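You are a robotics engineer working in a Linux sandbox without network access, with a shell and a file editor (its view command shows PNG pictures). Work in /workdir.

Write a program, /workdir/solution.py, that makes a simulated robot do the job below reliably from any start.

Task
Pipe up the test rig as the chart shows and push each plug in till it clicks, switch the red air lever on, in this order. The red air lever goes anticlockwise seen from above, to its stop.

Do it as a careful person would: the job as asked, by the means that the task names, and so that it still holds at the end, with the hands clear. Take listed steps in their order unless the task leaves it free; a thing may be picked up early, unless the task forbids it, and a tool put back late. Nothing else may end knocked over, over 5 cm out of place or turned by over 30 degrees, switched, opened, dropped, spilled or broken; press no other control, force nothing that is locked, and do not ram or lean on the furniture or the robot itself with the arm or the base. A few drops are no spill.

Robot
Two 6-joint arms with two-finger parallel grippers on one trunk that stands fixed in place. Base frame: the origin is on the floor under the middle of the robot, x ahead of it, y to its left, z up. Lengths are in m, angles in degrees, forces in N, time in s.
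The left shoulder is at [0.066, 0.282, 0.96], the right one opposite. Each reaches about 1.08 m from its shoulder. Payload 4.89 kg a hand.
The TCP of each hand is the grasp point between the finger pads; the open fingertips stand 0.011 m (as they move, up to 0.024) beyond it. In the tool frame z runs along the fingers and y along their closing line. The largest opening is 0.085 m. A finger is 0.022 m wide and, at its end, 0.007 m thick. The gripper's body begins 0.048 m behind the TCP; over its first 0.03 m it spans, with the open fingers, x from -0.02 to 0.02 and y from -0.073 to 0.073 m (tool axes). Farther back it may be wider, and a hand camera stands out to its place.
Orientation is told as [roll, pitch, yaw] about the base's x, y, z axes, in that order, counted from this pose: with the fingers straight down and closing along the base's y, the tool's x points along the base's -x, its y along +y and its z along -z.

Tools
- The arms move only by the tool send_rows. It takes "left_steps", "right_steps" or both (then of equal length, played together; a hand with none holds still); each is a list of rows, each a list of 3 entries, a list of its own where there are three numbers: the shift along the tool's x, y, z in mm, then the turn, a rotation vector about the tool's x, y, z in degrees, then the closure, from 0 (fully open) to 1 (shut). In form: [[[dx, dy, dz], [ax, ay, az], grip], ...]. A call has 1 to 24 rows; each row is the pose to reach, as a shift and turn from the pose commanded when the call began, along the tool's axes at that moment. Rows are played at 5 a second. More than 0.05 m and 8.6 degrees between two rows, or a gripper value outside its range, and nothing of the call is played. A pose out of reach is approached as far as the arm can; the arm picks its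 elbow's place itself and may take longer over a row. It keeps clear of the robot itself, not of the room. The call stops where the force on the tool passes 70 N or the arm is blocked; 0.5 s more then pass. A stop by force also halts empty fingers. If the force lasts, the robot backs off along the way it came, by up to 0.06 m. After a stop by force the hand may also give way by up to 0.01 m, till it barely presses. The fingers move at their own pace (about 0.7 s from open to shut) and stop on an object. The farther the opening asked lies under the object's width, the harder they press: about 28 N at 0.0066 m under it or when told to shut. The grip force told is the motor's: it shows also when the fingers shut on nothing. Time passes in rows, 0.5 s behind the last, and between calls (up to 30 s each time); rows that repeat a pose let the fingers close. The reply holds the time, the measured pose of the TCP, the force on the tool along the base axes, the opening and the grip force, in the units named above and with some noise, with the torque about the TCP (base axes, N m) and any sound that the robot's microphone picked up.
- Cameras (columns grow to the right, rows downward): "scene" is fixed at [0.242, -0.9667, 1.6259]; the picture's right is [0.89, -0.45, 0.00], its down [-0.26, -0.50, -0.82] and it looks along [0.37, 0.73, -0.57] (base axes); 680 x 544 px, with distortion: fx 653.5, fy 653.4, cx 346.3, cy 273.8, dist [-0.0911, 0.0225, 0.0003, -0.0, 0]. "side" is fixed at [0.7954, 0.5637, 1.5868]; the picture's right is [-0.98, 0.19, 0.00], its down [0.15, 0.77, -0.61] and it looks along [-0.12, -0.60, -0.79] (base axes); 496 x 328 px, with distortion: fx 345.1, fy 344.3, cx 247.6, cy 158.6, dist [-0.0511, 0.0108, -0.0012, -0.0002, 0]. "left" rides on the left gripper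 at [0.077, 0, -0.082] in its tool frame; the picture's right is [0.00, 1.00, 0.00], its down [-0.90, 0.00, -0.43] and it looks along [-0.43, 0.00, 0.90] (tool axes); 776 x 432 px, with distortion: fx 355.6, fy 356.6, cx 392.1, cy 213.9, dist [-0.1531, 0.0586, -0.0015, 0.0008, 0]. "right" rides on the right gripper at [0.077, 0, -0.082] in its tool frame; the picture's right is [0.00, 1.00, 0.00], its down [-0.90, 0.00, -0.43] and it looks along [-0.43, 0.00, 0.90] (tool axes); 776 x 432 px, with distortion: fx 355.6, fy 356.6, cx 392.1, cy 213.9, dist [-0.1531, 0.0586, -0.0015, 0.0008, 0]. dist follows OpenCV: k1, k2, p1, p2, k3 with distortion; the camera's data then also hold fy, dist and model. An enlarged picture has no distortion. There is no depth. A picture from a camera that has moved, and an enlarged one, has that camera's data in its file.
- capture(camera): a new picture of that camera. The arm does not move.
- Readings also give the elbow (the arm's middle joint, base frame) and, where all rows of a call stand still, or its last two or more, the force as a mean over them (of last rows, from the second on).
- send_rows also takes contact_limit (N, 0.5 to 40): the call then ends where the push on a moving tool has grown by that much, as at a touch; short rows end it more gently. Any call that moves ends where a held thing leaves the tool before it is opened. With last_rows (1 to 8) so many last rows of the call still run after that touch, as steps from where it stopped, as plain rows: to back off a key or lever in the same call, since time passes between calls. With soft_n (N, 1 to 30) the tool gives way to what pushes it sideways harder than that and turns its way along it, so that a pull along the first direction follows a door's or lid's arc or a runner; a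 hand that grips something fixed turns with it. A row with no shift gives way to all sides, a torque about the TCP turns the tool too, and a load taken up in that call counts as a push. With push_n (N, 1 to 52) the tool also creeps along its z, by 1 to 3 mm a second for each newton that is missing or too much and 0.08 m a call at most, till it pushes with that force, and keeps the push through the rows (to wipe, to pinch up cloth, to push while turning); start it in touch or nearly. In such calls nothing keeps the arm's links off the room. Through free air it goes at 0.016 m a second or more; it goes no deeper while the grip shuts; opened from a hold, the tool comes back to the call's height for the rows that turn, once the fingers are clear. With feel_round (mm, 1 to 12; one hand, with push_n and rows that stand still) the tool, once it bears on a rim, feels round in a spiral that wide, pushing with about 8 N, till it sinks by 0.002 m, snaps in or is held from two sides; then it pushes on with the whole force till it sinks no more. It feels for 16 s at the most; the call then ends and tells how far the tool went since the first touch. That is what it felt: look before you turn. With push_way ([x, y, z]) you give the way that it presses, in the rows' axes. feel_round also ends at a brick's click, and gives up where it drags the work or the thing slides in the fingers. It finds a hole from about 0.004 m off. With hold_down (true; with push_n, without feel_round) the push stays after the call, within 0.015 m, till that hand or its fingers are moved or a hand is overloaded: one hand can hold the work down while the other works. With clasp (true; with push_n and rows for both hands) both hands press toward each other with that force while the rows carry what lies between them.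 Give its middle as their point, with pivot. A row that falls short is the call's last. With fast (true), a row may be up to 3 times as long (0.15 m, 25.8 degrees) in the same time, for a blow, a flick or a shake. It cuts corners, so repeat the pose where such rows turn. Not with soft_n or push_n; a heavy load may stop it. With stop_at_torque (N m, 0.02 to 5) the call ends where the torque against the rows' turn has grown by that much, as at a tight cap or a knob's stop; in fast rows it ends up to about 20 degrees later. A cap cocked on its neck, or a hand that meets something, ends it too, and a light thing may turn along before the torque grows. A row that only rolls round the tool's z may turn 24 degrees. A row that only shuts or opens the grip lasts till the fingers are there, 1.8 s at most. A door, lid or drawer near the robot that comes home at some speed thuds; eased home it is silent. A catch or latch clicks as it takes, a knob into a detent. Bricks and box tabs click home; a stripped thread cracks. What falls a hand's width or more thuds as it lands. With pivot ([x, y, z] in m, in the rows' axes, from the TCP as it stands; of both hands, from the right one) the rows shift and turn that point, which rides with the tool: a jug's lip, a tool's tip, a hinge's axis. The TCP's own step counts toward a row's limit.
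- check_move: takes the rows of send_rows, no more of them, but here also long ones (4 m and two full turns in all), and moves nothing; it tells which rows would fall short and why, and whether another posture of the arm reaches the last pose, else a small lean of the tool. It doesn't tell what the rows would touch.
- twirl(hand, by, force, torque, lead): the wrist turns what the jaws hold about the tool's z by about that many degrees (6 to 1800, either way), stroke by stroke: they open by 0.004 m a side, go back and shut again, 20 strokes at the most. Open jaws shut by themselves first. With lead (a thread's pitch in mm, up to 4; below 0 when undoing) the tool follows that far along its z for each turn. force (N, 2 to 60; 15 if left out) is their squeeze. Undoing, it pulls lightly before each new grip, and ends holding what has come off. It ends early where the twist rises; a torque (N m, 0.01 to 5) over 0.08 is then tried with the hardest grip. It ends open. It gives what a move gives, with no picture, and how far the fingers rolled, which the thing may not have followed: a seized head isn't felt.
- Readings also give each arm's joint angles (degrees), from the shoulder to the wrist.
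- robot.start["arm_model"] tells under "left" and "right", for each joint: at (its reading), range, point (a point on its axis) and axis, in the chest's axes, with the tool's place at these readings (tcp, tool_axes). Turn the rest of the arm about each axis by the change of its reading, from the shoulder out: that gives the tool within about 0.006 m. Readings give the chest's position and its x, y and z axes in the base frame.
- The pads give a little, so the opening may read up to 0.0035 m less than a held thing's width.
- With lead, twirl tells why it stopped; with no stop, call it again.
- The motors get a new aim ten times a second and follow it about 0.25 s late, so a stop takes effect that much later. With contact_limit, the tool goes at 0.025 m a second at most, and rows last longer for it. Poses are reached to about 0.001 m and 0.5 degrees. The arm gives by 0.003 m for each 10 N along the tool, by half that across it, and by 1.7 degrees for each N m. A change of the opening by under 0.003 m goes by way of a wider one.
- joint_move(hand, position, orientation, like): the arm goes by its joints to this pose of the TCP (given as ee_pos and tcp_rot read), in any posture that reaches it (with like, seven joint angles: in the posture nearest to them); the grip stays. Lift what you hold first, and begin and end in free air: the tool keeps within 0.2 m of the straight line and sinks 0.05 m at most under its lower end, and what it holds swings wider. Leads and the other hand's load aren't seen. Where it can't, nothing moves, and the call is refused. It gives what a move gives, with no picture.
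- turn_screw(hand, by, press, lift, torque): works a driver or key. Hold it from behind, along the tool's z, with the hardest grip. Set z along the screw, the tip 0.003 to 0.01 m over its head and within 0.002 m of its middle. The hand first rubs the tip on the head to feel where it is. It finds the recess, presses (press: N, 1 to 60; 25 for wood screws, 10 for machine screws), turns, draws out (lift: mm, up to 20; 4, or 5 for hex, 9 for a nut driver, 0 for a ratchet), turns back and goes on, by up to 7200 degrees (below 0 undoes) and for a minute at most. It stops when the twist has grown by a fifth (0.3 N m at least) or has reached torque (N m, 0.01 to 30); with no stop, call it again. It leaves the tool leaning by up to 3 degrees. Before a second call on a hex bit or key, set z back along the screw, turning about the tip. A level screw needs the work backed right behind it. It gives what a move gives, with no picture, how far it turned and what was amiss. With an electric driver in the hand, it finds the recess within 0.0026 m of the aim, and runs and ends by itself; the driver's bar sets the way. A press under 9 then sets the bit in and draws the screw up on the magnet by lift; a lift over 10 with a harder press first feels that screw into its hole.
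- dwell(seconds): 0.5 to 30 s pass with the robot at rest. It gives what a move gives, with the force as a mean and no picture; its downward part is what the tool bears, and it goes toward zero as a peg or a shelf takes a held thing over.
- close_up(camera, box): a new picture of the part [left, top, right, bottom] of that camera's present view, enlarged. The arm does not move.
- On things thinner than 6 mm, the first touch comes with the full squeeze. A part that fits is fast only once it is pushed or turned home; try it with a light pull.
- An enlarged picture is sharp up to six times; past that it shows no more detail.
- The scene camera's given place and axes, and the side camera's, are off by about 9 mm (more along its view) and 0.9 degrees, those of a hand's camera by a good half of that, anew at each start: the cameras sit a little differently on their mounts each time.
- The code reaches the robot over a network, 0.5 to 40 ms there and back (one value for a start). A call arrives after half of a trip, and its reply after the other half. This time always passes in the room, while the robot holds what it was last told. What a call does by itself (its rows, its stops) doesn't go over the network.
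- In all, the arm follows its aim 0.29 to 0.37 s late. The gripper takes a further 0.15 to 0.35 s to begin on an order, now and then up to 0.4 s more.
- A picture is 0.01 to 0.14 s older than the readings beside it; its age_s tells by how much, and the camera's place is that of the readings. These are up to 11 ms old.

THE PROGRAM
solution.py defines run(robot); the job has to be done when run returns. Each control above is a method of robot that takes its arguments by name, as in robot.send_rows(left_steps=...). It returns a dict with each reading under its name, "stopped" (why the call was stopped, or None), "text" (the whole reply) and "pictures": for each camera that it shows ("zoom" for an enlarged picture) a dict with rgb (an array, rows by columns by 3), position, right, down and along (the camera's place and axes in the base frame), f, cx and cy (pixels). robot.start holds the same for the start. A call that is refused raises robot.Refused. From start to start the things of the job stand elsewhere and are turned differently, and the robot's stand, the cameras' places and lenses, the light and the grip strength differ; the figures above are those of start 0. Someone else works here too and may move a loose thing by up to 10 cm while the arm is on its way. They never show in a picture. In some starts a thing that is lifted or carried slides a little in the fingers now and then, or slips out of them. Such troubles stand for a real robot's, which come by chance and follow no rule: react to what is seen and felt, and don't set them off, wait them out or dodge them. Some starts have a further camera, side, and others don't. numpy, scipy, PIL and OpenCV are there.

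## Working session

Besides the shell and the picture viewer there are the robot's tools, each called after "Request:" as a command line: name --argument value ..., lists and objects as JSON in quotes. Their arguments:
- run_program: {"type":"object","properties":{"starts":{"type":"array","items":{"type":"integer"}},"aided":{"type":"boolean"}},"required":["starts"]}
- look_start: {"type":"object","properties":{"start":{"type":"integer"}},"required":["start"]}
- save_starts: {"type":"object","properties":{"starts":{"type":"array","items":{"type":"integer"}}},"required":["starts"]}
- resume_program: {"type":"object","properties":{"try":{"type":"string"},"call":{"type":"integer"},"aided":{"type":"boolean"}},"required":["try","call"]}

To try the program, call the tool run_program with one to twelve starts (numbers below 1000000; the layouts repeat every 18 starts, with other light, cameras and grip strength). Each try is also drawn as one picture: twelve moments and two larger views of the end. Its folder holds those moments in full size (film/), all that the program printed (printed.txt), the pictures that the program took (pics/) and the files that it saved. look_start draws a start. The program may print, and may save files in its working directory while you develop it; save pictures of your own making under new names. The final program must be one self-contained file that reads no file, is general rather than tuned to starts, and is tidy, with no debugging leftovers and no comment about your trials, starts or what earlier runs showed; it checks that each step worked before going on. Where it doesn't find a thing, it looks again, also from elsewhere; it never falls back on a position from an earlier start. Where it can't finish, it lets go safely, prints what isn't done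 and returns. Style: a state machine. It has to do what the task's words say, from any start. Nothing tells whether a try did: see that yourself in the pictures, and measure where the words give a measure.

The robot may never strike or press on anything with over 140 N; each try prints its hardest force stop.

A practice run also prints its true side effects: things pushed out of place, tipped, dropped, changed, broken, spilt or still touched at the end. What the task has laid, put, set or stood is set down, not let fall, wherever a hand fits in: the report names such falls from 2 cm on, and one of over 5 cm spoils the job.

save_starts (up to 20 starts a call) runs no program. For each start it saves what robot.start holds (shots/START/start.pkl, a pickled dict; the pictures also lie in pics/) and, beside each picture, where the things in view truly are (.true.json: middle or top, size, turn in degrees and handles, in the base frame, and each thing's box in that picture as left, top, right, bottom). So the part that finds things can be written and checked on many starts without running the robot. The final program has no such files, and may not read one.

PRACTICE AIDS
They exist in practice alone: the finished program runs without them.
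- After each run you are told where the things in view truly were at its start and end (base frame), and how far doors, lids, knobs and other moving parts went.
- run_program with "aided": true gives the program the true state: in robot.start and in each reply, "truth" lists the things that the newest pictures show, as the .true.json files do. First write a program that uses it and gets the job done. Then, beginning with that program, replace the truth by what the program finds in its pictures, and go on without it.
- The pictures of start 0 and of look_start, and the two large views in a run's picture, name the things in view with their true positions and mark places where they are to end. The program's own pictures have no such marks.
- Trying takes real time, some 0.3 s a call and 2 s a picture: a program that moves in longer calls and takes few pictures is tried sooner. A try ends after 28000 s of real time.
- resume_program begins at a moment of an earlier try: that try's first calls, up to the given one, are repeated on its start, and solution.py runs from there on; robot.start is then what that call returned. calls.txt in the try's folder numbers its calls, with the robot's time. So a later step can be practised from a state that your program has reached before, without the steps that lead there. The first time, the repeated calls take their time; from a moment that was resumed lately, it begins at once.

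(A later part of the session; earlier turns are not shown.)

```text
truly, at the start (base frame, m): yellow hose middle [0.756, 0.318, 0.743]; yellow plug middle [0.877, 0.319, 0.746], turned -116.0 degrees; yellow plug middle [0.828, 0.221, 0.746], turned -116.0 degrees; red hose middle [0.697, 0.041, 0.744]; red plug middle [0.813, 0.072, 0.746], turned -102.0 degrees; red plug middle [0.79, -0.036, 0.746], turned -102.0 degrees; black hose middle [0.71, -0.048, 0.743]; black plug middle [0.818, 0.001, 0.746], turned -94.0 degrees; black plug middle [0.816, -0.109, 0.746], turned -93.0 degrees; blue hose middle [0.591, -0.13, 0.742]; blue plug middle [0.675, -0.044, 0.746], turned -71.0 degrees; blue plug middle [0.71, -0.148, 0.746], turned -71.0 degrees; green hose middle [0.681, -0.319, 0.743]; green plug middle [0.799, -0.294, 0.746], turned -105.0 degrees; green plug middle [0.77, -0.4, 0.746], turned -105.0 degrees; red air lever middle [0.88, 0.296, 0.798], turned to 0.0 degrees (shut 0.0, open 90.0)
truly, at the end (base frame, m): yellow hose middle [0.759, 0.085, 0.76]; yellow plug middle [0.86, 0.176, 0.78], turned -90.0 degrees; yellow plug middle [0.857, -0.004, 0.78], turned -90.0 degrees; red hose middle [0.774, 0.039, 0.76]; red plug middle [0.863, 0.124, 0.78], turned -90.0 degrees; red plug middle [0.863, 0.031, 0.78], turned -87.0 degrees; black hose middle [0.787, -0.075, 0.76]; black plug middle [0.857, -0.072, 0.748], turned -142.0 degrees; black plug middle [0.863, -0.189, 0.78], turned -92.0 degrees; blue hose middle [0.792, -0.131, 0.768]; blue plug middle [0.863, -0.075, 0.78], turned -92.0 degrees; blue plug middle [0.863, -0.271, 0.78], turned -91.0 degrees; green hose middle [0.783, -0.178, 0.767]; green plug middle [0.863, -0.04, 0.78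], turned -90.0 degrees; green plug middle [0.863, -0.319, 0.78], turned -91.0 degrees; red air lever middle [0.88, 0.296, 0.798], turned to 0.0 degrees (shut 0.0, open 90.0)
truly, parts that move: red air lever turns from 0 (shut) to 90 (open) degrees: 0 at the start, 0 to 0 on the way, 0 at the end
 -0.  -22.1] 0.0 90
   err [-10.1   0.8  -0.3]
   err [-2.7 -0.8 -0.1]
   err [-0.6  0.6 -0.1]
push 277.4 [0.854, -0.04, 0.8017] [-0.1, -18.9, 0.2] F [-21.4, -2.3, 1.0] w 0.0127 snap 
pull 279.1 [0.854, -0.04, 0.8017] [0.0, -19.7, 0.1] F [-4.4, -1.8, -2.4] w 0.0127  
PLUG green RELEASE [0.751, -0.303, 0.747] -66.0 90
down 294.7 [0.7463, -0.2942, 0.7692] [0.3, -20.1, -66.2] F [-0.1, 0.0, -0.2] w 0.024  
closed 295.9 [0.7463, -0.2942, 0.7692] [0.3, -20.1, -66.2] F [-0.2, -0.1, -0.2] w 0.013  
  inhand [  9.9   0.6 -23.2] -66.0 90
carry 299.7 [0.8196, -0.3177, 0.7992] [-0.1, -20.0, 0.0] F [-0.5, -0.3, -0.2] w 0.013  
  inhand [ 10.4  -0.3 -22.2] 0.0 90
   err [-10.6  -0.3   0.6]
   err [-3.9 -1.5  0.5]
   err [-0.8  0.5  0.3]
push 306.2 [0.8534, -0.3188, 0.8023] [0.2, -19.1, -0.3] F [-17.0, -0.5, 2.9] w 0.013 snap 
pull 308.0 [0.8531, -0.3186, 0.802] [0.1, -19.8, -0.4] F [1.0, -3.4, -2.7] w 0.013  




































































































































































































































































































































































































































































































































































































































































































































































































































































































































































































































































































































































































































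























































































































































































































































































































 754 ['GRIP', 'D', 'BLOW', 'E', 'CLAMP', 'A', 'B', 'OPEN', 'C', 'RELEASE'] {'pop', 'snap'}

start 11: the program ran to its end; ended at 324 s after 240 calls; force stops 0; side effects: none; picture: runs/006_start11/film.png
truly, at the start (base frame, m): yellow hose middle [0.726, 0.385, 0.743]; yellow plug middle [0.843, 0.413, 0.746], turned -104.0 degrees; yellow plug middle [0.816, 0.306, 0.746], turned -104.0 degrees; red hose middle [0.686, 0.254, 0.743]; red plug middle [0.807, 0.259, 0.746], turned -115.0 degrees; red plug middle [0.76, 0.159, 0.746], turned -115.0 degrees; black hose middle [0.642, 0.043, 0.744]; black plug middle [0.741, 0.114, 0.746], turned -80.0 degrees; black plug middle [0.755, 0.005, 0.747], turned -81.0 degrees; blue hose middle [0.682, -0.056, 0.743]; blue plug middle [0.802, -0.062, 0.746], turned -120.0 degrees; blue plug middle [0.747, -0.157, 0.746], turned -119.0 degrees; green hose middle [0.721, -0.369, 0.743]; green plug middle [0.796, -0.274, 0.746], turned -66.0 degrees; green plug middle [0.842, -0.375, 0.746], turned -66.0 degrees; red air lever middle [0.88, 0.346, 0.798], turned to 0.0 degrees (shut 0.0, open 90.0)
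truly, at the end (base frame, m): yellow hose middle [0.762, 0.135, 0.763]; yellow plug middle [0.863, 0.226, 0.78], turned -90.0 degrees; yellow plug middle [0.863, 0.046, 0.78], turned -90.0 degrees; red hose middle [0.758, 0.127, 0.76]; red plug middle [0.863, 0.174, 0.78], turned -90.0 degrees; red plug middle [0.863, 0.082, 0.78], turned -90.0 degrees; black hose middle [0.782, -0.137, 0.768]; black plug middle [0.863, -0.062, 0.78], turned -90.0 degrees; black plug middle [0.863, -0.14, 0.78], turned -90.0 degrees; blue hose middle [0.766, -0.126, 0.76]; blue plug middle [0.863, -0.026, 0.78], turned -90.0 degrees; blue plug middle [0.863, -0.221, 0.78], turned -90.0 degrees; green hose middle [0.782, -0.134, 0.773]; green plug middle [0.863, 0.01, 0.78], turned -90.0 degrees; green plug middle [0.863, -0.269, 0.78], turned -90.0 degrees; red air lever middle [0.88, 0.346, 0.798], turned to 0.0 degrees (shut 0.0, open 90.0)
truly, parts that move: red air lever turns from 0 (shut) to 90 (open) degrees: 0 at the start, 0 to 0 on the way, 0 at the end
 [  9.8  -0.2 -21.6] 1.0 91
   err [-8.7  0.9 -0.8]
   err [-4.1 -1.4 -0.9]
   err [-1.2 -0.3  0.4]
push 286.4 [0.8568, 0.0104, 0.8019] [-0.4, -18.6, 0.2] F [-20.8, -4.8, 1.4] w 0.0127 snap 
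pull 288.2 [0.8564, 0.0103, 0.8017] [-0.3, -19.4, 0.3] F [-3.7, -1.5, -0.6] w 0.0127  
PLUG green RELEASE [0.782, -0.246, 0.747] -53.0 90
down 304.1 [0.7749, -0.2378, 0.7685] [0.1, -19.9, -53.1] F [0.4, -0.1, -0.3] w 0.0236  
closed 305.4 [0.7748, -0.2378, 0.7685] [0.1, -19.9, -53.1] F [0.3, 0.0, -0.1] w 0.0126  
  inhand [ 10.3  -0.  -22.5] -53.0 90
carry 308.9 [0.8185, -0.269, 0.8027] [-0.1, -20.2, 0.1] F [-0.3, 0.6, -0.8] w 0.0126  
  inhand [ 10.4   0.  -21.7] 0.0 90
   err [-9.9  1.8 -0.7]
   err [-3.2 -0.   0. ]
   err [-2.   0.5  0.1]
push 315.7 [0.8534, -0.2689, 0.802] [-0.2, -18.8, 0.1] F [-22.0, -0.6, 1.7] w 0.0126 snap 
pull 317.6 [0.853, -0.2691, 0.8017] [-0.2, -19.8, 0.1] F [-2.7, 1.6, -2.2] w 0.0126  




























































































































































































































































































































































































































































































































































































































































































































































































































































































































































































































































































































































































































































































































































































































































































































































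 657 ['GRIP', 'D', 'BLOW', 'E', 'A', 'CLAMP', 'B', 'OPEN', 'C', 'RELEASE'] {'snap'}

start 13: the program ran to its end; ended at 321 s after 240 calls; force stops 0; side effects: none; picture: runs/006_start13/film.png
truly, at the start (base frame, m): yellow hose middle [0.614, 0.116, 0.743]; yellow plug middle [0.688, 0.211, 0.746], turned -65.0 degrees; yellow plug middle [0.735, 0.111, 0.746], turned -65.0 degrees; red hose middle [0.717, 0.193, 0.743]; red plug middle [0.833, 0.226, 0.746], turned -101.0 degrees; red plug middle [0.811, 0.118, 0.746], turned -101.0 degrees; black hose middle [0.694, -0.019, 0.743]; black plug middle [0.81, 0.015, 0.746], turned -101.0 degrees; black plug middle [0.789, -0.093, 0.746], turned -101.0 degrees; blue hose middle [0.631, -0.157, 0.743]; blue plug middle [0.692, -0.054, 0.746], turned -58.0 degrees; blue plug middle [0.751, -0.147, 0.746], turned -58.0 degrees; green hose middle [0.66, -0.411, 0.743]; green plug middle [0.739, -0.321, 0.746], turned -68.0 degrees; green plug middle [0.78, -0.423, 0.746], turned -68.0 degrees; red air lever middle [0.88, 0.296, 0.798], turned to 0.0 degrees (shut 0.0, open 90.0)
truly, at the end (base frame, m): yellow hose middle [0.763, 0.083, 0.76]; yellow plug middle [0.863, 0.175, 0.779], turned -88.0 degrees; yellow plug middle [0.863, -0.004, 0.78], turned -88.0 degrees; red hose middle [0.758, 0.074, 0.76]; red plug middle [0.863, 0.124, 0.78], turned -90.0 degrees; red plug middle [0.863, 0.032, 0.78], turned -90.0 degrees; black hose middle [0.758, -0.153, 0.76]; black plug middle [0.863, -0.112, 0.78], turned -91.0 degrees; black plug middle [0.863, -0.19, 0.78], turned -90.0 degrees; blue hose middle [0.786, -0.195, 0.767]; blue plug middle [0.861, -0.076, 0.78], turned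 -89.0 degrees; blue plug middle [0.863, -0.271, 0.78], turned -90.0 degrees; green hose middle [0.782, -0.179, 0.772]; green plug middle [0.863, -0.04, 0.78], turned -90.0 degrees; green plug middle [0.863, -0.319, 0.78], turned -90.0 degrees; red air lever middle [0.88, 0.296, 0.798], turned to 0.0 degrees (shut 0.0, open 90.0)
truly, parts that move: red air lever turns from 0 (shut) to 90 (open) degrees: 0 at the start, 0 to 0 on the way, 0 at the end
 11.4  -0.3 -22. ] 0.0 91
   err [-10.1  -0.2  -0.5]
   err [-4.4  0.2  0.8]
   err [-0.6 -0.7 -0.1]
push 282.3 [0.854, -0.0397, 0.8017] [-0.3, -18.9, 0.3] F [-18.1, -3.9, 2.8] w 0.0126 snap 
pull 284.2 [0.8537, -0.0398, 0.8014] [-0.1, -19.7, 0.2] F [-3.4, -1.7, 0.1] w 0.0126  
PLUG green RELEASE [0.749, -0.304, 0.747] -66.0 90
down 300.1 [0.7449, -0.2944, 0.7678] [0.0, -20.0, -65.9] F [-0.9, -0.4, 0.9] w 0.0237  
closed 301.4 [0.7449, -0.2944, 0.7678] [0.0, -20.0, -65.9] F [0.6, 0.0, 0.2] w 0.0128  
  inhand [ 10.4  -0.2 -21.8] -66.0 90
carry 305.3 [0.8191, -0.319, 0.8012] [-0.2, -20.2, -0.2] F [1.0, 0.1, -0.7] w 0.0128  
  inhand [  9.8   0.1 -21.2] 0.0 93
   err [-8.6 -0.8  0.5]
   err [-5.6  0.1 -0.4]
   err [-0.6  1.3 -0.2]
push 312.4 [0.8555, -0.3187, 0.8015] [0.0, -19.0, 0.0] F [-21.2, -1.5, 1.6] w 0.0128 snap 
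pull 314.3 [0.8551, -0.3188, 0.8012] [0.1, -20.0, 0.0] F [-0.9, 0.3, -2.7] w 0.0128  




























































































































































































































































































































































































































































































































































































































































































































































































































































































































































































































































































































































































































































































































































































































































































































































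 706 ['GRIP', 'D', 'BLOW', 'E', 'A', 'CLAMP', 'B', 'OPEN', 'C', 'RELEASE'] {'snap'}

start 14: the program ran to its end; ended at 318 s after 240 calls; force stops 0; side effects: none; picture: runs/006_start14/film.png
truly, at the start (base frame, m): yellow hose middle [0.717, 0.282, 0.743]; yellow plug middle [0.835, 0.308, 0.746], turned -105.0 degrees; yellow plug middle [0.807, 0.201, 0.746], turned -104.0 degrees; red hose middle [0.675, 0.164, 0.743]; red plug middle [0.768, 0.241, 0.747], turned -77.0 degrees; red plug middle [0.791, 0.133, 0.746], turned -78.0 degrees; black hose middle [0.703, 0.012, 0.743]; black plug middle [0.807, 0.073, 0.746], turned -87.0 degrees; black plug middle [0.813, -0.037, 0.746], turned -87.0 degrees; blue hose middle [0.615, -0.173, 0.743]; blue plug middle [0.728, -0.132, 0.746], turned -97.0 degrees; blue plug middle [0.714, -0.241, 0.746], turned -97.0 degrees; green hose middle [0.691, -0.386, 0.743]; green plug middle [0.803, -0.342, 0.746], turned -95.0 degrees; green plug middle [0.792, -0.451, 0.746], turned -95.0 degrees; red air lever middle [0.88, 0.296, 0.798], turned to 0.0 degrees (shut 0.0, open 90.0)
truly, at the end (base frame, m): yellow hose middle [0.762, 0.085, 0.763]; yellow plug middle [0.863, 0.176, 0.78], turned -90.0 degrees; yellow plug middle [0.863, -0.004, 0.78], turned -90.0 degrees; red hose middle [0.757, 0.077, 0.759]; red plug middle [0.86, 0.124, 0.78], turned -90.0 degrees; red plug middle [0.863, 0.032, 0.78], turned -90.0 degrees; black hose middle [0.757, -0.152, 0.76]; black plug middle [0.862, -0.112, 0.78], turned -90.0 degrees; black plug middle [0.863, -0.19, 0.78], turned -90.0 degrees; blue hose middle [0.764, -0.172, 0.759]; blue plug middle [0.863, -0.076, 0.78], turned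 -90.0 degrees; blue plug middle [0.861, -0.271, 0.78], turned -90.0 degrees; green hose middle [0.783, -0.179, 0.769]; green plug middle [0.863, -0.04, 0.78], turned -90.0 degrees; green plug middle [0.863, -0.319, 0.78], turned -90.0 degrees; red air lever middle [0.88, 0.296, 0.798], turned to 0.0 degrees (shut 0.0, open 90.0)
truly, parts that move: red air lever turns from 0 (shut) to 90 (open) degrees: 0 at the start, 0 to 0 on the way, 0 at the end
   0.1 -21.4] 0.0 90
   err [-10.4   0.3  -0.3]
   err [-4.4  1.   0.6]
   err [-0.2 -0.6 -0.2]
push 280.0 [0.8534, -0.0395, 0.8012] [-0.2, -19.0, -0.2] F [-19.7, -2.9, 3.2] w 0.0127 snap 
pull 281.8 [0.8531, -0.0397, 0.801] [0.0, -19.9, -0.3] F [-1.9, -0.7, -0.4] w 0.0127  
PLUG green RELEASE [0.754, -0.307, 0.747] -65.0 90
down 297.9 [0.7497, -0.2982, 0.7675] [-0.2, -19.9, -65.2] F [0.5, -0.2, 0.8] w 0.0238  
closed 299.3 [0.7496, -0.2982, 0.7675] [-0.2, -19.9, -65.2] F [-0.8, 0.3, 0.3] w 0.0125  
  inhand [  9.9   0.4 -20.5] -66.0 91
carry 303.2 [0.8185, -0.3184, 0.8024] [-0.1, -20.2, 0.2] F [-0.3, -0.4, 0.2] w 0.0125  
  inhand [ 10.4   0.4 -21.4] -1.0 91
   err [-9.9  0.2  0.2]
   err [-3.8 -0.  -0.5]
   err [-1.5  0.3 -0.7]
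push 309.7 [0.8534, -0.3191, 0.8012] [0.1, -19.4, 0.1] F [-19.7, 0.1, 2.6] w 0.0125 snap 
pull 311.6 [0.8531, -0.3193, 0.8009] [0.3, -20.0, 0.2] F [-2.3, 3.5, -0.9] w 0.0125  




























































































































































































































































































































































































































































































































































































































































































































































































































































































































































































































































































































































































































































































































































































































































































































































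 655 ['D', 'GRIP', 'BLOW', 'E', 'A', 'CLAMP', 'B', 'OPEN', 'C', 'RELEASE'] {'snap'}

start 15: the program ran to its end; ended at 344 s after 255 calls; force stops 0; side effects: none; picture: runs/006_start15/film.png
truly, at the start (base frame, m): yellow hose middle [0.709, 0.358, 0.743]; yellow plug middle [0.829, 0.369, 0.746], turned -115.0 degrees; yellow plug middle [0.786, 0.267, 0.746], turned -107.0 degrees; red hose middle [0.641, 0.272, 0.744]; red plug middle [0.749, 0.337, 0.746], turned -86.0 degrees; red plug middle [0.745, 0.203, 0.746], turned -95.0 degrees; black hose middle [0.659, 0.141, 0.743]; black plug middle [0.779, 0.148, 0.746], turned -114.0 degrees; black plug middle [0.735, 0.048, 0.746], turned -114.0 degrees; blue hose middle [0.645, -0.123, 0.743]; blue plug middle [0.729, -0.037, 0.746], turned -72.0 degrees; blue plug middle [0.764, -0.142, 0.746], turned -72.0 degrees; green hose middle [0.676, -0.252, 0.743]; green plug middle [0.794, -0.23, 0.746], turned -107.0 degrees; green plug middle [0.762, -0.335, 0.746], turned -107.0 degrees; red air lever middle [0.88, 0.346, 0.798], turned to 0.0 degrees (shut 0.0, open 90.0)
truly, at the end (base frame, m): yellow hose middle [0.763, 0.135, 0.764]; yellow plug middle [0.863, 0.226, 0.78], turned -90.0 degrees; yellow plug middle [0.863, 0.046, 0.78], turned -90.0 degrees; red hose middle [0.758, 0.126, 0.76]; red plug middle [0.863, 0.174, 0.78], turned -90.0 degrees; red plug middle [0.863, 0.082, 0.78], turned -90.0 degrees; black hose middle [0.758, -0.103, 0.76]; black plug middle [0.863, -0.062, 0.78], turned -89.0 degrees; black plug middle [0.863, -0.14, 0.78], turned -90.0 degrees; blue hose middle [0.766, -0.124, 0.757]; blue plug middle [0.863, -0.026, 0.78], turned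 -90.0 degrees; blue plug middle [0.863, -0.221, 0.779], turned -90.0 degrees; green hose middle [0.783, -0.129, 0.769]; green plug middle [0.863, 0.01, 0.78], turned -90.0 degrees; green plug middle [0.863, -0.269, 0.78], turned -90.0 degrees; red air lever middle [0.88, 0.346, 0.798], turned to 0.0 degrees (shut 0.0, open 90.0)
truly, parts that move: red air lever turns from 0 (shut) to 90 (open) degrees: 0 at the start, 0 to 0 on the way, 0 at the end
d [  9.6  -0.1 -21.5] 0.0 90
   err [-9.9  0.4  0.1]
   err [-4.7 -0.2  0.2]
   err [-0.9  0.4 -0.2]
push 305.6 [0.8565, 0.0102, 0.8019] [-0.2, -18.8, 0.2] F [-16.0, -1.1, 0.6] w 0.0129 snap 
pull 307.5 [0.8561, 0.0099, 0.8017] [0.1, -19.8, 0.2] F [1.1, 2.8, -0.9] w 0.0129  
PLUG green RELEASE [0.745, -0.258, 0.747] -68.0 90
down 323.1 [0.741, -0.2486, 0.7685] [0.2, -19.8, -68.0] F [0.5, 0.0, 0.4] w 0.0239  
closed 324.3 [0.741, -0.2486, 0.7685] [0.2, -19.8, -68.0] F [0.4, -0.3, -0.9] w 0.0128  
  inhand [ 10.3   0.1 -21.5] -69.0 90
carry 328.3 [0.8183, -0.2688, 0.802] [-0.4, -20.1, 0.1] F [0.1, 0.2, -1.0] w 0.0128  
  inhand [  9.7  -0.  -22. ] -1.0 91
   err [-10.1   1.   -0.2]
   err [-4.2  0.3 -0.1]
   err [-0.3 -0.8  0.8]
push 335.2 [0.8554, -0.2688, 0.8019] [-0.3, -19.2, 0.0] F [-17.8, -1.8, 1.4] w 0.0128 snap 
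pull 337.1 [0.8551, -0.2689, 0.8017] [-0.2, -20.2, 0.0] F [-0.1, 0.6, -1.8] w 0.0128  




























































































































































































































































































































































































































































































































































































































































































































































































































































































































































































































































































































































































































































































































































































































































































































































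 717 ['GRIP', 'D', 'BLOW', 'E', 'A', 'CLAMP', 'B', 'OPEN', 'C', 'RELEASE'] {'snap'}

start 16: the program ran to its end; ended at 312 s after 240 calls; force stops 0; side effects: none; picture: runs/006_start16/film.png
truly, at the start (base frame, m): yellow hose middle [0.72, 0.185, 0.743]; yellow plug middle [0.819, 0.252, 0.746], turned -83.0 degrees; yellow plug middle [0.832, 0.143, 0.746], turned -83.0 degrees; red hose middle [0.722, -0.029, 0.743]; red plug middle [0.832, 0.021, 0.746], turned -93.0 degrees; red plug middle [0.826, -0.089, 0.746], turned -93.0 degrees; black hose middle [0.622, -0.065, 0.744]; black plug middle [0.735, -0.026, 0.747], turned -99.0 degrees; black plug middle [0.721, -0.136, 0.746], turned -98.0 degrees; blue hose middle [0.672, -0.252, 0.743]; blue plug middle [0.781, -0.202, 0.746], turned -93.0 degrees; blue plug middle [0.776, -0.312, 0.746], turned -93.0 degrees; green hose middle [0.683, -0.408, 0.743]; green plug middle [0.803, -0.397, 0.746], turned -112.0 degrees; green plug middle [0.762, -0.499, 0.746], turned -112.0 degrees; red air lever middle [0.88, 0.246, 0.798], turned to 0.0 degrees (shut 0.0, open 90.0)
truly, at the end (base frame, m): yellow hose middle [0.761, 0.035, 0.763]; yellow plug middle [0.861, 0.126, 0.78], turned -90.0 degrees; yellow plug middle [0.862, -0.054, 0.78], turned -90.0 degrees; red hose middle [0.756, 0.028, 0.76]; red plug middle [0.861, 0.074, 0.78], turned -90.0 degrees; red plug middle [0.861, -0.018, 0.78], turned -90.0 degrees; black hose middle [0.755, -0.202, 0.759]; black plug middle [0.86, -0.162, 0.78], turned -90.0 degrees; black plug middle [0.861, -0.24, 0.779], turned -90.0 degrees; blue hose middle [0.763, -0.223, 0.758]; blue plug middle [0.861, -0.126, 0.78],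 turned -90.0 degrees; blue plug middle [0.86, -0.321, 0.78], turned -90.0 degrees; green hose middle [0.781, -0.229, 0.769]; green plug middle [0.863, -0.09, 0.78], turned -90.0 degrees; green plug middle [0.86, -0.369, 0.779], turned -90.0 degrees; red air lever middle [0.88, 0.246, 0.798], turned to 0.0 degrees (shut 0.0, open 90.0)
truly, parts that move: red air lever turns from 0 (shut) to 90 (open) degrees: 0 at the start, 0 to 0 on the way, 0 at the end
3.8  0.6  0.9]
   err [-0.6 -0.5 -0.6]
push 274.2 [0.8542, -0.0898, 0.8005] [-0.2, -18.7, 0.0] F [-20.8, -5.4, 1.9] w 0.0127 snap 
pull 276.0 [0.8539, -0.0899, 0.8003] [-0.2, -19.5, 0.2] F [-4.8, -2.9, 0.7] w 0.0127  
PLUG green RELEASE [0.741, -0.359, 0.747] -70.0 90
down 291.5 [0.7359, -0.3499, 0.7678] [0.1, -20.0, -69.9] F [-0.4, -1.0, -0.5] w 0.0237  
closed 292.9 [0.7359, -0.35, 0.7679] [0.1, -20.0, -70.0] F [-0.4, -0.6, 0.0] w 0.0127  
  inhand [  9.5  -0.2 -21.9] -71.0 90
carry 296.8 [0.8179, -0.3693, 0.7986] [-0.2, -19.8, 0.0] F [-0.3, 0.4, -0.5] w 0.0127  
  inhand [  9.2   0.4 -21.6] 0.0 93
   err [-9.1  0.5  0.7]
   err [-3.5  0.2  0.5]
   err [-1.7 -0.2  0.4]
push 303.7 [0.8538, -0.3687, 0.8012] [-0.4, -19.1, 0.1] F [-1.9, -0.2, 2.1] w 0.0127 snap stopped in row 11 (right hand): the force on the tool change
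pull 305.5 [0.8509, -0.369, 0.8009] [-0.1, -20.2, 0.0] F [8.3, 0.1, -0.6] w 0.0127  




























































































































































































































































































































































































































































































































































































































































































































































































































































































































































































































































































































































































































































































































































































































































































































































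 679 ['D', 'GRIP', 'BLOW', 'E', 'CLAMP', 'A', 'B', 'OPEN', 'C', 'RELEASE'] {'snap'}

start 17: the program ran to its end; ended at 350 s after 255 calls; force stops 0; side effects: none; picture: runs/006_start17/film.png
truly, at the start (base frame, m): yellow hose middle [0.611, 0.144, 0.744]; yellow plug middle [0.731, 0.153, 0.747], turned -112.0 degrees; yellow plug middle [0.689, 0.053, 0.746], turned -113.0 degrees; red hose middle [0.679, 0.129, 0.743]; red plug middle [0.798, 0.15, 0.746], turned -107.0 degrees; red plug middle [0.765, 0.045, 0.746], turned -107.0 degrees; black hose middle [0.606, -0.095, 0.743]; black plug middle [0.715, -0.043, 0.746], turned -92.0 degrees; black plug middle [0.711, -0.153, 0.747], turned -92.0 degrees; blue hose middle [0.707, -0.125, 0.743]; blue plug middle [0.826, -0.107, 0.746], turned -109.0 degrees; blue plug middle [0.79, -0.211, 0.746], turned -109.0 degrees; green hose middle [0.598, -0.445, 0.743]; green plug middle [0.665, -0.345, 0.746], turned -61.0 degrees; green plug middle [0.718, -0.442, 0.746], turned -61.0 degrees; red air lever middle [0.88, 0.246, 0.798], turned to 0.0 degrees (shut 0.0, open 90.0)
truly, at the end (base frame, m): yellow hose middle [0.76, 0.035, 0.764]; yellow plug middle [0.861, 0.126, 0.78], turned -90.0 degrees; yellow plug middle [0.861, -0.054, 0.78], turned -90.0 degrees; red hose middle [0.756, 0.029, 0.76]; red plug middle [0.861, 0.074, 0.78], turned -90.0 degrees; red plug middle [0.861, -0.018, 0.78], turned -90.0 degrees; black hose middle [0.756, -0.202, 0.76]; black plug middle [0.861, -0.162, 0.78], turned -90.0 degrees; black plug middle [0.861, -0.24, 0.78], turned -90.0 degrees; blue hose middle [0.765, -0.225, 0.759]; blue plug middle [0.861, -0.126, 0.78], turned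 -89.0 degrees; blue plug middle [0.863, -0.321, 0.78], turned -90.0 degrees; green hose middle [0.781, -0.23, 0.769]; green plug middle [0.861, -0.09, 0.78], turned -89.0 degrees; green plug middle [0.863, -0.369, 0.78], turned -90.0 degrees; red air lever middle [0.88, 0.246, 0.798], turned to 0.0 degrees (shut 0.0, open 90.0)
truly, parts that move: red air lever turns from 0 (shut) to 90 (open) degrees: 0 at the start, 0 to 0 on the way, 0 at the end
3.8  0.  -0. ]
   err [-0.8  0.6  0.1]
push 310.7 [0.8535, -0.0899, 0.8015] [-0.1, -19.3, 0.1] F [-2.1, -0.8, 0.2] w 0.0128 snap stopped in row 11 (right hand): the force on the tool change
pull 312.6 [0.8507, -0.0904, 0.8016] [0.1, -20.2, 0.1] F [8.6, 1.0, -1.3] w 0.0128  
PLUG green RELEASE [0.712, -0.355, 0.747] -78.0 90
down 329.3 [0.7101, -0.3449, 0.7673] [0.4, -20.1, -77.8] F [0.4, 0.1, -0.3] w 0.0237  
closed 330.8 [0.71, -0.3449, 0.7673] [0.4, -20.1, -77.8] F [-0.4, 0.3, 0.4] w 0.0126  
  inhand [ 10.3  -0.3 -21.3] -78.0 90
carry 334.9 [0.8184, -0.3693, 0.8008] [0.4, -19.7, -0.4] F [-0.5, -0.6, 0.3] w 0.0126  
  inhand [ 10.7   0.2 -20.7] -1.0 90
   err [-10.2  -0.8  -0.2]
   err [-4.   0.5  0.2]
   err [-0.7 -0.5  0.4]
push 341.6 [0.8529, -0.3687, 0.8012] [-0.1, -19.0, 0.1] F [-23.2, -0.8, 4.0] w 0.0126 snap 
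pull 343.5 [0.8526, -0.3687, 0.8008] [0.0, -19.8, 0.0] F [-3.2, -0.7, 1.2] w 0.0126  




























































































































































































































































































































































































































































































































































































































































































































































































































































































































































































































































































































































































































































































































































































































































































































































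 708 ['GRIP', 'D', 'BLOW', 'E', 'A', 'CLAMP', 'B', 'OPEN', 'C', 'RELEASE'] {'snap'}
```

```bash
cd /workdir; for d in runs/006_*; do echo "== $d"; grep -A4 "^ports" $d/printed.txt | head -4| tr -d '\n' | sed 's/  */ /g'; echo; grep -E "^(PLUG|MOVED|LOST|NO CLICK|no plug|  inhand|Trace)" $d/printed.txt | tr -d '\n' | sed 's/PLUG/\nP/g; s/  inhand//g; s/  */ /g' | python3 -c "
import sys,re
for l in sys.stdin:
    v=re.findall(r'\[([-\d\. ]+)\] (\S+) (\d+)',l)
    odd=any(k in l for k in('MOVED','LOST','NO CL','no plug','Trace'))
    if len(v)>=2:
        a=[float(x) for x in v[0][0].split()]; b=[float(x) for x in v[1][0].split()]
        odd|=max(abs(x-y) for x,y in zip(a,b))>1.6 or abs(int(v[1][2])-90)>2
    if odd: print(l.strip()[:220])
"; done
```

```text
== runs/006_start10
ports 10 0.1557845287177876 [[ 874.3 874.4 874.6 874.8 875. 875. 875.1 875.3 875.7 875.8] [-318.4 -270.5 -189.7 -111.8 -75.9 -39.9 -3.9 32.1 124.3 176.5] [ 780.4 780.4 780.4 780.4 780.5 780.5 780.5 780.4 780.5 780.5]]PLUG blue GRIP [0.71, -0.148, 0.746] 19.0 90
== runs/006_start11
ports 10 0.1515756032107439 [[ 874.1 874.3 874.6 875.2 875.3 875.5 875.6 875.8 876.2 876.4] [-268.1 -220.4 -139.9 -62.1 -26.2 9.8 45.8 81.7 173.9 226.1] [ 780.7 780.7 780.8 780.7 780.7 780.8 780.8 780.7 780.8 780.8]]PLUG blue GRIP [0.747, -0.157, 0.746] -29.0 90
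== runs/006_start13
ports 10 0.16044253607033937 [[ 875.3 875.3 875.1 874.9 874.8 874.8 874.7 874.6 874.2 874.1] [-318.4 -270.5 -189.6 -111.8 -76. -40.2 -4.4 31.5 123. 174.8] [ 780.5 780.5 780.4 780.5 780.4 780.4 780.4 780.4 780.5 780.5]]PLUG blue GRIP [0.751, -0.147, 0.746] 32.0 90
P yellow B [0.737, 0.097, 0.746] 23.0 90 [ 9.9 -0.4 -25.5] 22.0 90 [ 10.4 0.4 -24.9] 1.0 93
P green RELEASE [0.749, -0.304, 0.747] -66.0 90 [ 10.4 -0.2 -21.8] -66.0 90 [ 9.8 0.1 -21.2] 0.0 93
== runs/006_start14
ports 10 0.12896317698706053 [[ 874.2 874.3 874.4 874.5 874.6 874.6 874.6 874.7 874.9 875. ] [-318.6 -270.6 -189.7 -111.7 -75.7 -39.6 -3.5 32.6 124.9 177.1] [ 780.1 780.1 780.2 780.2 780.2 780.2 780.3 780.2 780.1 780.1]]PLUG blue D [0.728, -0.132, 0.746] -7.0 90
== runs/006_start15
ports 10 0.13792412009660338 [[ 874.5 874.7 874.9 875.1 875.1 875.2 875.2 875.3 875.4 875.4] [-268.8 -221. -140.3 -62.4 -26.5 9.5 45.6 81.6 173.9 226. ] [ 780.7 780.7 780.7 780.7 780.7 780.8 780.7 780.7 780.8 780.8]]PLUG blue GRIP [0.764, -0.142, 0.746] 18.0 90
P red A [0.745, 0.203, 0.746] -5.0 90 [ 10.3 -0.2 -21.7] -5.0 90 [-30.5 60.7 -69.6] -8.0 90LOST
== runs/006_start16
ports 10 0.13224867271761673 [[ 874.1 874.3 874.5 874.7 874.7 874.8 874.9 875. 875.2 875.3] [-368.7 -320.9 -240.1 -162.3 -126.3 -90.3 -54.3 -18.3 73.9 126.1] [ 779.7 779.7 779.7 779.7 779.7 779.7 779.7 779.7 779.6 779.6]]PLUG blue D [0.781, -0.202, 0.746] -3.0 90
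P green RELEASE [0.741, -0.359, 0.747] -70.0 90 [ 9.5 -0.2 -21.9] -71.0 90 [ 9.2 0.4 -21.6] 0.0 93
== runs/006_start17
ports 10 0.17111998051938276 [[ 874.3 874.5 874.8 875.1 875.2 875.3 875.4 875.7 875.9 876. ] [-368.9 -321.2 -240.4 -162.4 -126.4 -90.3 -54.3 -18.3 74.1 126.4] [ 780.3 780.3 780.3 780.3 780.4 780.4 780.4 780.3 780.3 780.4]]PLUG blue GRIP [0.79, -0.211, 0.746] -19.0 90
P yellow OPEN [0.748, 0.055, 0.747] -54.0 89 [ 9.2 0.1 -21.1] -54.0 89 [-35.1 -20.8 -59.8] -36.0 90LOST
== runs/006_start4
ports 10 0.16314646761607185 [[ 874.2 874.3 874.5 874.7 874.8 874.8 874.9 874.9 875.3 875.3] [-318.9 -270.9 -189.9 -111.9 -75.7 -39.7 -3.6 32.6 125. 177.4] [ 780.3 780.4 780.4 780.4 780.4 780.5 780.5 780.5 780.4 780.4]]PLUG blue D [0.685, -0.136, 0.746] 11.0 90
P red A [0.748, -0.115, 0.747] -44.0 86 [ 9.9 -0.2 -24.3] -42.0 88 [ 23.5 -2.6 -60.9] -12.0 90LOST
P yellow B [0.802, 0.253, 0.746] 8.0 90 [ 9.5 0.3 -21.8] 8.0 90 [ 13. 67.3 -67.6] -5.0 90LOST
== runs/006_start5
ports 10 0.18407902089018494 [[ 874.4 874.4 874.6 874.5 874.6 874.6 874.6 874.7 874.8 874.7] [-419.1 -371. -289.9 -211.9 -175.8 -139.8 -103.8 -67.7 24.5 76.7] [ 780.4 780.4 780.4 780.5 780.5 780.5 780.5 780.5 780.4 780.4]]PLUG blue GRIP [0.761, -0.291, 0.746] 13.0 90
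P yellow B [0.715, -0.004, 0.747] -14.0 90 [ 9.6 1.1 -24.5] -8.0 88 [ 10.6 1.1 -26. ] 6.0 85
P green RELEASE [0.802, -0.386, 0.747] -46.0 90 [ 9. -0.3 -23. ] -47.0 92 [ 8.4 -0.3 -23.6] 0.0 93
== runs/006_start6
ports 10 0.1745212480403871 [[ 875. 875. 874.8 874.8 874.7 874.8 874.7 874.8 874.8 874.8] [-319.8 -271.7 -190.5 -112.2 -76.1 -40. -3.8 32.3 124.8 177.2] [ 780.5 780.5 780.6 780.6 780.6 780.6 780.6 780.5 780.6 780.6]]PLUG blue GRIP [0.737, -0.152, 0.746] 6.0 90
P green C [0.69, -0.197, 0.747] 3.0 90 [ 10.1 0.5 -21.7] 3.0 90 [-28.1 -52.5 -68.9] 0.0 90LOST
== runs/006_start7
ports 10 0.10221882215526164 [[ 874.6 874.7 874.9 875.1 875.1 875. 875.1 875.2 875.4 875.5] [-318.6 -270.9 -190.2 -112.4 -76.6 -40.6 -4.7 31.2 123.2 175.3] [ 780.6 780.6 780.5 780.6 780.6 780.6 780.6 780.6 780.6 780.6]]PLUG blue D [0.816, -0.137, 0.746] -21.0 90
== runs/006_start8
ports 10 0.14761995355707924 [[ 874.2 874.2 874.4 874.6 874.6 874.7 874.8 874.9 875.2 875.3] [-319. -271.1 -190.3 -112.3 -76.2 -40.2 -4.1 32. 124.4 176.8] [ 780.6 780.6 780.5 780.6 780.6 780.6 780.6 780.5 780.6 780.6]]PLUG blue GRIP [0.832, -0.188, 0.746] 1.0 90
P yellow OPEN [0.791, 0.251, 0.747] 54.0 90 [ 9.1 -0.1 -21.4] 54.0 90 [ 9. -0.3 -21.2] 0.0 93
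```

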